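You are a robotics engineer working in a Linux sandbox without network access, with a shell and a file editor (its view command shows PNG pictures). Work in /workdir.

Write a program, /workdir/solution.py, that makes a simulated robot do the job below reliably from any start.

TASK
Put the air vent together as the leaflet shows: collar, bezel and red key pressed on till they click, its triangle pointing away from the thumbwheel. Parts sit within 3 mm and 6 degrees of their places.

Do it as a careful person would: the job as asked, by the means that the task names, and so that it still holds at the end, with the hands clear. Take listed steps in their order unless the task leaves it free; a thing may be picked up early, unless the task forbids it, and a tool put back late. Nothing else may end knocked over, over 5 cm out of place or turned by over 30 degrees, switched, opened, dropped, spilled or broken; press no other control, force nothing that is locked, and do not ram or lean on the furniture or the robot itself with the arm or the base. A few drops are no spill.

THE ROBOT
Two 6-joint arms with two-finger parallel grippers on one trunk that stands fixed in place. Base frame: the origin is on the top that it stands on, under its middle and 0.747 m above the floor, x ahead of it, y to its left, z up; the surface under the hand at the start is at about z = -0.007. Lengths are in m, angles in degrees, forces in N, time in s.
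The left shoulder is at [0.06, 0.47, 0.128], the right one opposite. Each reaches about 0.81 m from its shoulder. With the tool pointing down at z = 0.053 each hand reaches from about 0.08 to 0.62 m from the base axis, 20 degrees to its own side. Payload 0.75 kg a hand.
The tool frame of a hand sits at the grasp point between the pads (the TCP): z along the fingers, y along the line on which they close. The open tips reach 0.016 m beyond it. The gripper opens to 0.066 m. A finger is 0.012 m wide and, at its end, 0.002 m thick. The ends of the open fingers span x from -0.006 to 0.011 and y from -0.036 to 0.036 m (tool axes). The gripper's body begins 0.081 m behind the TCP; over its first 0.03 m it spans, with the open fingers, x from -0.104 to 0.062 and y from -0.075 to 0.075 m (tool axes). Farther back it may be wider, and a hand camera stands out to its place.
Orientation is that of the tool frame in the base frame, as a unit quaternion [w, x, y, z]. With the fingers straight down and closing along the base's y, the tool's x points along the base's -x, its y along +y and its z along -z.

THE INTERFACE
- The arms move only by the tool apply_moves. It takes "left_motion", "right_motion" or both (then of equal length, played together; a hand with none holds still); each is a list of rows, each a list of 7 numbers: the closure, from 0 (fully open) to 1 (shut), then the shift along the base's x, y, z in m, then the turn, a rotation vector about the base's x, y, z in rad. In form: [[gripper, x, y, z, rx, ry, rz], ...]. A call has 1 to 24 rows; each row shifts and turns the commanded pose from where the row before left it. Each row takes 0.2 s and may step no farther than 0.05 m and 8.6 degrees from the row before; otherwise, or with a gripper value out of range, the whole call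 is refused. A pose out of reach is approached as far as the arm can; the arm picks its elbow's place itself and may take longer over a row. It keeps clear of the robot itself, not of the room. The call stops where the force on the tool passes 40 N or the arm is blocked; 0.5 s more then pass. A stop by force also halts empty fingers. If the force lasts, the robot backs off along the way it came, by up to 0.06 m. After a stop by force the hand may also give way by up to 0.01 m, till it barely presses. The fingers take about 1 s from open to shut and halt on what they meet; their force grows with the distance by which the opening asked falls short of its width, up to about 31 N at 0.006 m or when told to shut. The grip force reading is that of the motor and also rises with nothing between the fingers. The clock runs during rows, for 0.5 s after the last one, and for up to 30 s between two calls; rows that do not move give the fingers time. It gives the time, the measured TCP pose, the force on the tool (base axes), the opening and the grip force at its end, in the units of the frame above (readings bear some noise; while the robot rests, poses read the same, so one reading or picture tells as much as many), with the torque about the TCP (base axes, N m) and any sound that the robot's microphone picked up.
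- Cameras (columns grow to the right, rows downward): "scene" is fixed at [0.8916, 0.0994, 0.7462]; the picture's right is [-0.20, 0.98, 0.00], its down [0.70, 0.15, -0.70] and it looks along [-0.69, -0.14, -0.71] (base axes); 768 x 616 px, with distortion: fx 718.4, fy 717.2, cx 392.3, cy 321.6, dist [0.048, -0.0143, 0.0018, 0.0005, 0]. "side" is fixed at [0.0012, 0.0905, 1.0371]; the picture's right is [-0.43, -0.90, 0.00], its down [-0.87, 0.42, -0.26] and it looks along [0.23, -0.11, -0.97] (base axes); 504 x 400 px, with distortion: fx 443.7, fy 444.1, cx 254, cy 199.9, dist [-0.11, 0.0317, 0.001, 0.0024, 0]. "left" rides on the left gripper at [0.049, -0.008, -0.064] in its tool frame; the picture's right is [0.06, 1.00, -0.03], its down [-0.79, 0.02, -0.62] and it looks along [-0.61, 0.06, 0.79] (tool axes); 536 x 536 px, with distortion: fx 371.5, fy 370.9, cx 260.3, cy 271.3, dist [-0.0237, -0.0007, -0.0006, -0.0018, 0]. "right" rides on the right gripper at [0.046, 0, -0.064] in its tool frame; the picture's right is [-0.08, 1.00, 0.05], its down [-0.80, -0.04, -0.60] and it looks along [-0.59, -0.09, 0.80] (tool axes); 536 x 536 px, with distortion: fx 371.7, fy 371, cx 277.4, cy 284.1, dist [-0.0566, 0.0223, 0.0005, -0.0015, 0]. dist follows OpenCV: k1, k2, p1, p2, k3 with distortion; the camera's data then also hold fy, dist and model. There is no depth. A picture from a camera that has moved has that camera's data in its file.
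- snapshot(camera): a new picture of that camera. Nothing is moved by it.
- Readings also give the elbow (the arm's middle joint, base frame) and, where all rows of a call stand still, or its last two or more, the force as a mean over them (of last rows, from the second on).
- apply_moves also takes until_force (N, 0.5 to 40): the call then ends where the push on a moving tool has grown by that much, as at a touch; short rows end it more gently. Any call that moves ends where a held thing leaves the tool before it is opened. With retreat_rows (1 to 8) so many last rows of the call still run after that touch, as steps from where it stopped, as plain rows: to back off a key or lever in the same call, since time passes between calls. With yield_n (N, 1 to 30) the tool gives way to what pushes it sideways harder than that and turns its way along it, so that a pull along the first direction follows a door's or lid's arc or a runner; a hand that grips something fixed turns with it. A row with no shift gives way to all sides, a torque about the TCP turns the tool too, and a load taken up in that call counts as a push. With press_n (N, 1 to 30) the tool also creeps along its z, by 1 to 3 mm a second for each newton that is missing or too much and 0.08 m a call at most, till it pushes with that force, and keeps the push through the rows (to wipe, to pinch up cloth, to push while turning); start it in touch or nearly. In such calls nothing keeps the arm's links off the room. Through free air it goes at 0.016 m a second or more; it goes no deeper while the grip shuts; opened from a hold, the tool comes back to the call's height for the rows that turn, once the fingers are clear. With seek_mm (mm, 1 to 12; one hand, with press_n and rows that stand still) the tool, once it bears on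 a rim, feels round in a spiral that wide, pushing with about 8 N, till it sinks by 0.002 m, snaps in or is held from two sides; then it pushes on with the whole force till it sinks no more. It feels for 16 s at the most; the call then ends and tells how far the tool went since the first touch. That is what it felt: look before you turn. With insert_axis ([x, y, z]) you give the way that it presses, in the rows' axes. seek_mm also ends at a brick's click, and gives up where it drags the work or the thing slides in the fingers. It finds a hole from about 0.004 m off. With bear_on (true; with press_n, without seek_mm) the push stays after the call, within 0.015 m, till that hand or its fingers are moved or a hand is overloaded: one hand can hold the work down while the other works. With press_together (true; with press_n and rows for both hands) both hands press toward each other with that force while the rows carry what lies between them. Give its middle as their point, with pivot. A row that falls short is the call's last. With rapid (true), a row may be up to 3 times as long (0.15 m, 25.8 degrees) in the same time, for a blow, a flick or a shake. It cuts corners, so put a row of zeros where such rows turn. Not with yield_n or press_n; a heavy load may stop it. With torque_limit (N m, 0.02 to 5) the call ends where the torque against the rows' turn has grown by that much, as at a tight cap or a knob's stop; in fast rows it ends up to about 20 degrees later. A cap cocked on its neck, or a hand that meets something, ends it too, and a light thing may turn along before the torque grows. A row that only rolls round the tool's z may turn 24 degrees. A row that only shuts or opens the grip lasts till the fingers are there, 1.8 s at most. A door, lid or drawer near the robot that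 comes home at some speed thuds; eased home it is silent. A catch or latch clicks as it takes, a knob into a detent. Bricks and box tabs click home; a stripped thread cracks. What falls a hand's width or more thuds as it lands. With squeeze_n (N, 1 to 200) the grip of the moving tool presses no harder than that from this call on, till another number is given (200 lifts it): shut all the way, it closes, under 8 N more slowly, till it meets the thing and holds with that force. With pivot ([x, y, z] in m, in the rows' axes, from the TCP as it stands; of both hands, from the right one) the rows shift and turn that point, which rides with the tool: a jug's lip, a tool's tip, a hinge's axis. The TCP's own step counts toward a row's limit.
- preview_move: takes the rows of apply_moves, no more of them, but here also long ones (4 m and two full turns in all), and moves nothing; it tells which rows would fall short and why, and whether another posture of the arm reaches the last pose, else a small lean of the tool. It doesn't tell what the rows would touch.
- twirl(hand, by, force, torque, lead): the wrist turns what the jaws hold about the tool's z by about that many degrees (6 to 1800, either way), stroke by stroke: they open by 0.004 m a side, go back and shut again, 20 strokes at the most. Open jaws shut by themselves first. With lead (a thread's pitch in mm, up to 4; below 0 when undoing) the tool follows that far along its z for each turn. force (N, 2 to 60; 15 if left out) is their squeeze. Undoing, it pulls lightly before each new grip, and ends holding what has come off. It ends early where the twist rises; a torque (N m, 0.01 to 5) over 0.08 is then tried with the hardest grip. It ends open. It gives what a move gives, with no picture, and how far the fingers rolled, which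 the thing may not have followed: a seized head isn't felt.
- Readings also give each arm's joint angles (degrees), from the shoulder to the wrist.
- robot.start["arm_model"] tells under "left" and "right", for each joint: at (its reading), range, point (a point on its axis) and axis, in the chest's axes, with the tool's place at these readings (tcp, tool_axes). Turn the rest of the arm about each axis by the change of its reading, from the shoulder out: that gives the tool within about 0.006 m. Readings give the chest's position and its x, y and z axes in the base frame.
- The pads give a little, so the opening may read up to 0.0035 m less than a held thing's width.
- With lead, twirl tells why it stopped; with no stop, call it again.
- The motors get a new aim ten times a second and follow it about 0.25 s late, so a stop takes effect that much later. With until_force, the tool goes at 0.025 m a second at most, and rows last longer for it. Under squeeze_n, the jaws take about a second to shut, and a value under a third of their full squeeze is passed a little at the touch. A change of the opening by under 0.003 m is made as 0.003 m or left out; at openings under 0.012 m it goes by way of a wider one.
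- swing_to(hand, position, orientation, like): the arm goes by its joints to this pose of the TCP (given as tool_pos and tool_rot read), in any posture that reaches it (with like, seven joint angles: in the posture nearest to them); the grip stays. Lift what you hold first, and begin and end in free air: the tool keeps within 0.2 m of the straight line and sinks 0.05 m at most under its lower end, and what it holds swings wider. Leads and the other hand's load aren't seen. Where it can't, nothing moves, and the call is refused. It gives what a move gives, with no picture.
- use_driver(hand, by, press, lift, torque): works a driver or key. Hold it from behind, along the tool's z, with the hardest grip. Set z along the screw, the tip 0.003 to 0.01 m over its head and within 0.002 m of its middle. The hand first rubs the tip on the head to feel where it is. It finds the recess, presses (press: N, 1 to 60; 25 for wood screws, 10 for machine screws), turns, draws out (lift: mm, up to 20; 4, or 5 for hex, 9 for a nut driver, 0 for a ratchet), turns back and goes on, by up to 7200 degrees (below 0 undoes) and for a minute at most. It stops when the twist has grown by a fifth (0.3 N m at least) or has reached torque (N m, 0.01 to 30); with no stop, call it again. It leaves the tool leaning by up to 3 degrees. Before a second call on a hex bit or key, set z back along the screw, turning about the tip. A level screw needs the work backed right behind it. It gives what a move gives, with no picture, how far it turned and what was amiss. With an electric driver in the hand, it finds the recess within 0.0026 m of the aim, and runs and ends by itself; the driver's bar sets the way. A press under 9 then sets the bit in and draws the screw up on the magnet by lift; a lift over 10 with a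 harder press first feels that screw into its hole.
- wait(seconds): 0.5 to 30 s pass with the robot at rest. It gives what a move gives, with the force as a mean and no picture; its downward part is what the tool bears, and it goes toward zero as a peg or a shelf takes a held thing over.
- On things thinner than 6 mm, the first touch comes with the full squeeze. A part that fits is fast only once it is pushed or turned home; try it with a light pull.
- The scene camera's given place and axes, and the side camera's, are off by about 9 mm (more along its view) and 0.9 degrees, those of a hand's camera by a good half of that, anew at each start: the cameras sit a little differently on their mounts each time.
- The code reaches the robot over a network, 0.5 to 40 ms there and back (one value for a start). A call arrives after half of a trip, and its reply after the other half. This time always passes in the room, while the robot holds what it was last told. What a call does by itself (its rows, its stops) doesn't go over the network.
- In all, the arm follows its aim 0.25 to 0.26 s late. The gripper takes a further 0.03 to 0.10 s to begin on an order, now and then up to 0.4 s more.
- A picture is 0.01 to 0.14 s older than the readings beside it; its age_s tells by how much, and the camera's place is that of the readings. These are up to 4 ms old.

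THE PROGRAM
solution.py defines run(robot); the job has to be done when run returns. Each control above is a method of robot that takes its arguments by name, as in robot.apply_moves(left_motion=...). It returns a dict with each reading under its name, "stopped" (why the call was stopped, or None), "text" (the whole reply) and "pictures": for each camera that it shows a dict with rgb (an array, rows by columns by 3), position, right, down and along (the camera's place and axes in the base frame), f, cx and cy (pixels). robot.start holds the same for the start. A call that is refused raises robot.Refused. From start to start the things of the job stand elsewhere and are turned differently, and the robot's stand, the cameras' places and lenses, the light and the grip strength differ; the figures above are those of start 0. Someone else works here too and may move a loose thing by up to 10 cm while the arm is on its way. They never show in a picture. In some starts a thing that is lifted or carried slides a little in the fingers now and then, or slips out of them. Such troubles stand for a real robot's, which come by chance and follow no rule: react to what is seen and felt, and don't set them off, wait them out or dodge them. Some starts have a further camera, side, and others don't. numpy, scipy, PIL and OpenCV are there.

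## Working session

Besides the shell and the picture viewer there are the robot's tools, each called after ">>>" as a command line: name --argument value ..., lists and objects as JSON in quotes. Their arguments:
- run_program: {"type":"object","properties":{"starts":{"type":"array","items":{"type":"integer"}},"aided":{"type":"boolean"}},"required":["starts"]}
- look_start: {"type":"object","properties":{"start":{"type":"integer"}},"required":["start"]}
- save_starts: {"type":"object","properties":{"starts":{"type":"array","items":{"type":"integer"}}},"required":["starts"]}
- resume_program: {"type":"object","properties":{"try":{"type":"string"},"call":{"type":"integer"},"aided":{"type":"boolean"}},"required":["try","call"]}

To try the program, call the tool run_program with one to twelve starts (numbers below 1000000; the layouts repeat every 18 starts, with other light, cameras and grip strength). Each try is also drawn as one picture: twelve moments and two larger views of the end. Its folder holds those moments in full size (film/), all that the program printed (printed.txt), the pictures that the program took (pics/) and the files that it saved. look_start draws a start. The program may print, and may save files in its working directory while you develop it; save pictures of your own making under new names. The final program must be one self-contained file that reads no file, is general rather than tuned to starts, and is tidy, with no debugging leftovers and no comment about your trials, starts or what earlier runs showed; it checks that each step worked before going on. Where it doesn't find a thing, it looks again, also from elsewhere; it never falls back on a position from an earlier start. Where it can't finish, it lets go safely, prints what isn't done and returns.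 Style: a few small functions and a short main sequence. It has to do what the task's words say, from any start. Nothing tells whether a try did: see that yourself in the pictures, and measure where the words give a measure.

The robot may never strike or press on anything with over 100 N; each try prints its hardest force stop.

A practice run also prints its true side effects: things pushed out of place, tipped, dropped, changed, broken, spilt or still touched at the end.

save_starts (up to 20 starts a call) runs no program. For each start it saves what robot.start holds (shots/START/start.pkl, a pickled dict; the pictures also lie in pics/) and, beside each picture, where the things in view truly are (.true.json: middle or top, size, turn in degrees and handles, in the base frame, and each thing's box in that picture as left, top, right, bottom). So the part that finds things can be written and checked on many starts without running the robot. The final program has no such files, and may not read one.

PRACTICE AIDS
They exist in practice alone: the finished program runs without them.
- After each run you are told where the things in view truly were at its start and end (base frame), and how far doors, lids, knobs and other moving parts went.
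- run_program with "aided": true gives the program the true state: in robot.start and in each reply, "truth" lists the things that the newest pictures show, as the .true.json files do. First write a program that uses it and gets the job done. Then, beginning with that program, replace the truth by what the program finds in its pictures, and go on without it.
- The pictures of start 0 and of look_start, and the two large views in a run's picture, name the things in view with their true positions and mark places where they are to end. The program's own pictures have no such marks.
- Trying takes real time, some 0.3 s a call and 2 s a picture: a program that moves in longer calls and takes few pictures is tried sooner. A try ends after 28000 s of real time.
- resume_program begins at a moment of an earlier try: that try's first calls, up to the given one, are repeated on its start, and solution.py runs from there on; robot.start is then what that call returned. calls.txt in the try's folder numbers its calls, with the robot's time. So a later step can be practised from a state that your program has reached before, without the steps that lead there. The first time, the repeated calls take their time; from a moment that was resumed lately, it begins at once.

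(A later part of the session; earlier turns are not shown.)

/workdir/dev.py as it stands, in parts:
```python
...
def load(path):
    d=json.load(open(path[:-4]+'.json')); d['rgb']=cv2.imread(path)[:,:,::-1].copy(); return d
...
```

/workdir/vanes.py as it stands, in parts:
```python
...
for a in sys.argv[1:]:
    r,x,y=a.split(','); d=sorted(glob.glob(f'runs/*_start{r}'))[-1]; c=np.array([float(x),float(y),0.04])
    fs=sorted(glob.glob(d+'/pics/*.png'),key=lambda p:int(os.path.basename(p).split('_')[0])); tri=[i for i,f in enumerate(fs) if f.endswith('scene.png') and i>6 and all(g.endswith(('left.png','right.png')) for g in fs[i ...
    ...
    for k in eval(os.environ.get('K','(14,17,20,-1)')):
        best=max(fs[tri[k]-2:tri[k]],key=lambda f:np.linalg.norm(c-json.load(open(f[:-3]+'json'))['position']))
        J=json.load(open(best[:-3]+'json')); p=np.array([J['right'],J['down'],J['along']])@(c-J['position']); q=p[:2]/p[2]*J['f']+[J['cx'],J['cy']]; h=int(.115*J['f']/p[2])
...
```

View /workdir/v/a.png

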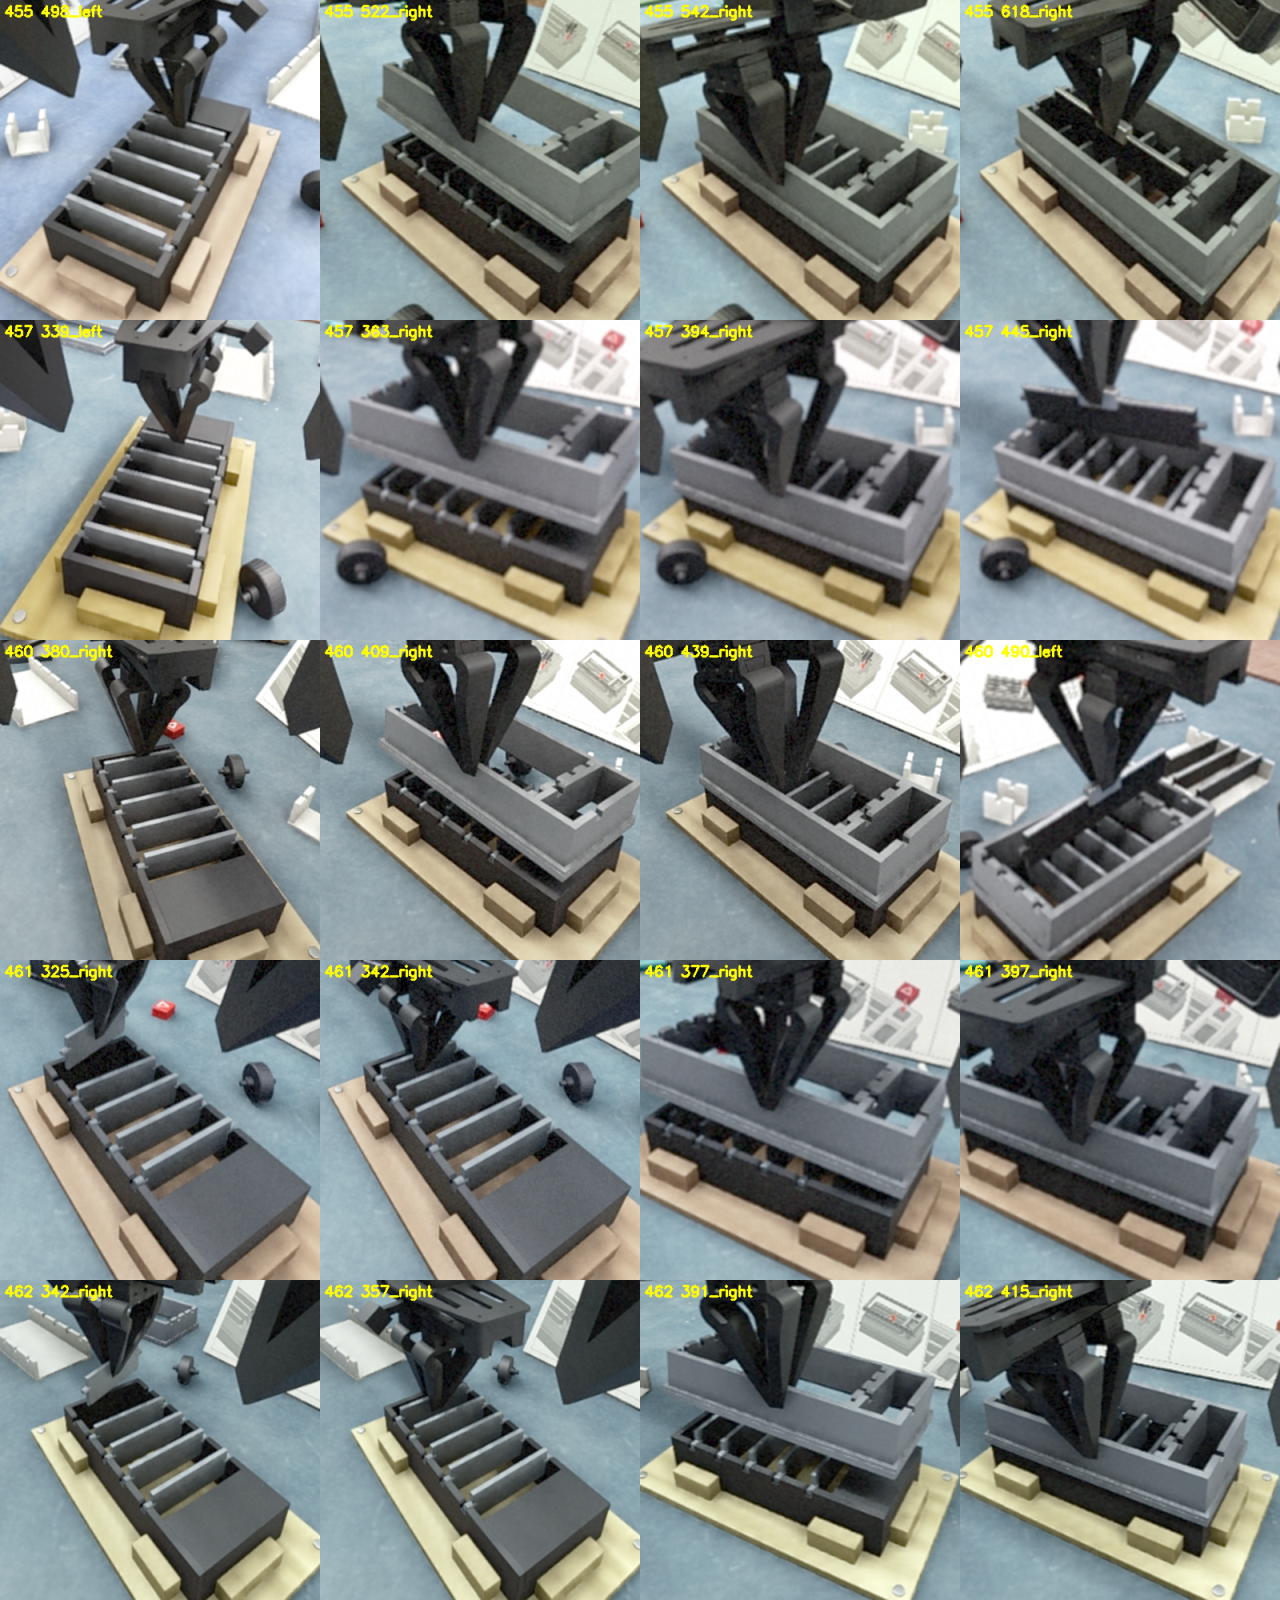

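View /workdir/v/end.png

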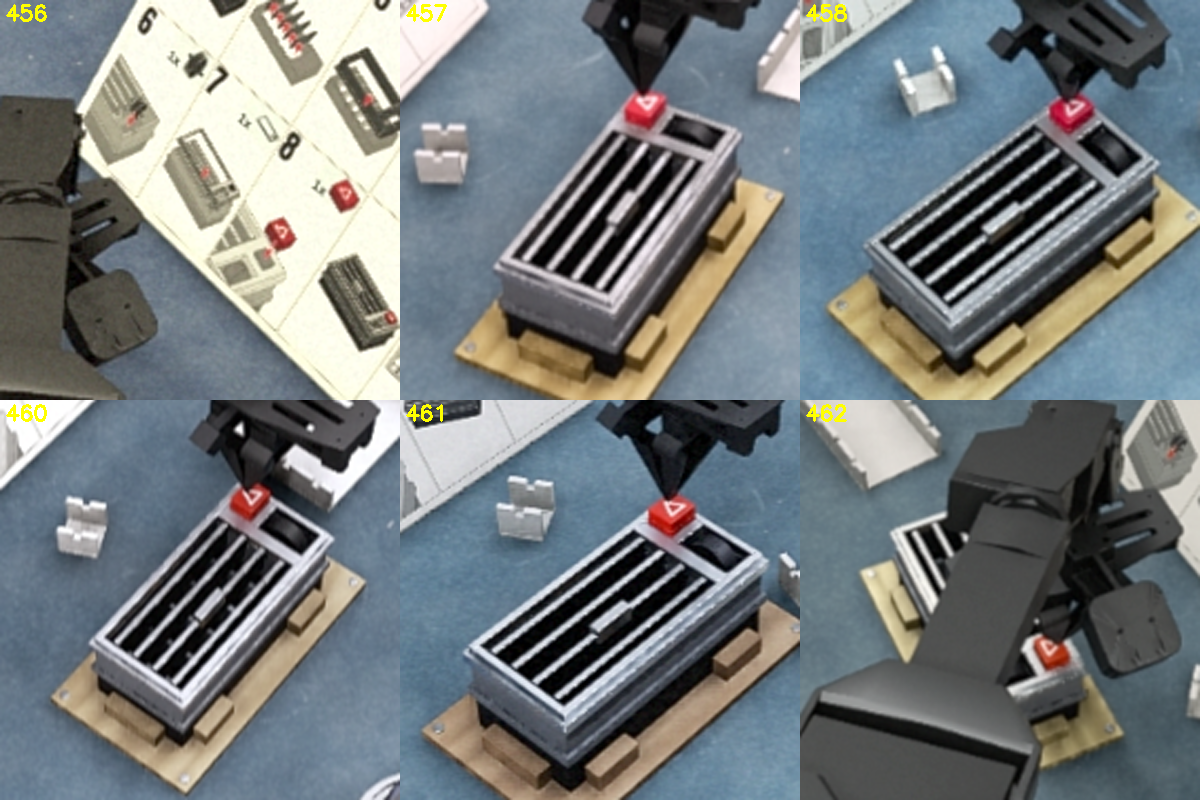

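```bash
cd /workdir && python3 - <<'E'
import glob,json,cv2,numpy as np
out=[]
for r,c in ((450,(.297,-.002)),(455,(.251,-.039)),(456,(.3,-.069)),(462,(.275,-.028))):
    d=sorted(glob.glob(f'runs/*_start{r}'))[-1]; im=cv2.imread(sorted(glob.glob(d+'/film/*.png'))[-1]); J=json.load(open(d+'/pics/000_scene.json')); k=im.shape[1]/cv2.imread(d+'/pics/000_scene.png').shape[1]
    p=np.array([J['right'],J['down'],J['along']])@(np.r_[c,.05]-J['position']); q=(p[:2]/p[2]*J['f']+[J['cx'],J['cy']])*k; h=int(.14*J['f']/p[2]*k)
    i=cv2.resize(cv2.getRectSubPix(im,(2*h,2*h),tuple(map(float,q))),(400,400),interpolation=cv2.INTER_CUBIC); cv2.putText(i,str(r),(5,20),0,.7,(0,255,255),2); out.append(i)
cv2.imwrite('v/a.png',np.hstack(out))
E
```

```text
(no output)
```

View /workdir/v/a.png

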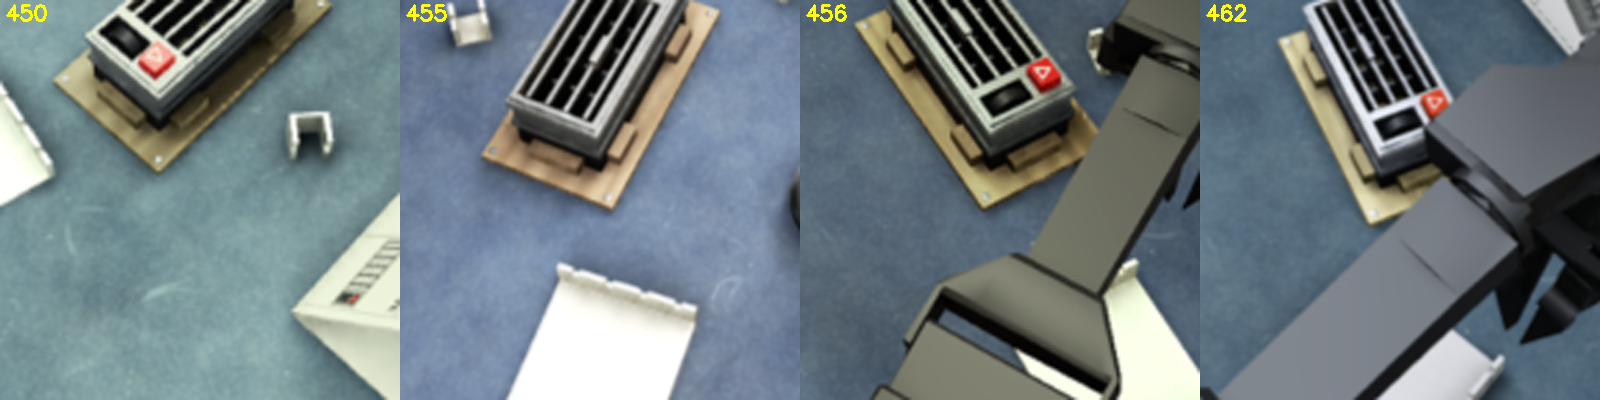

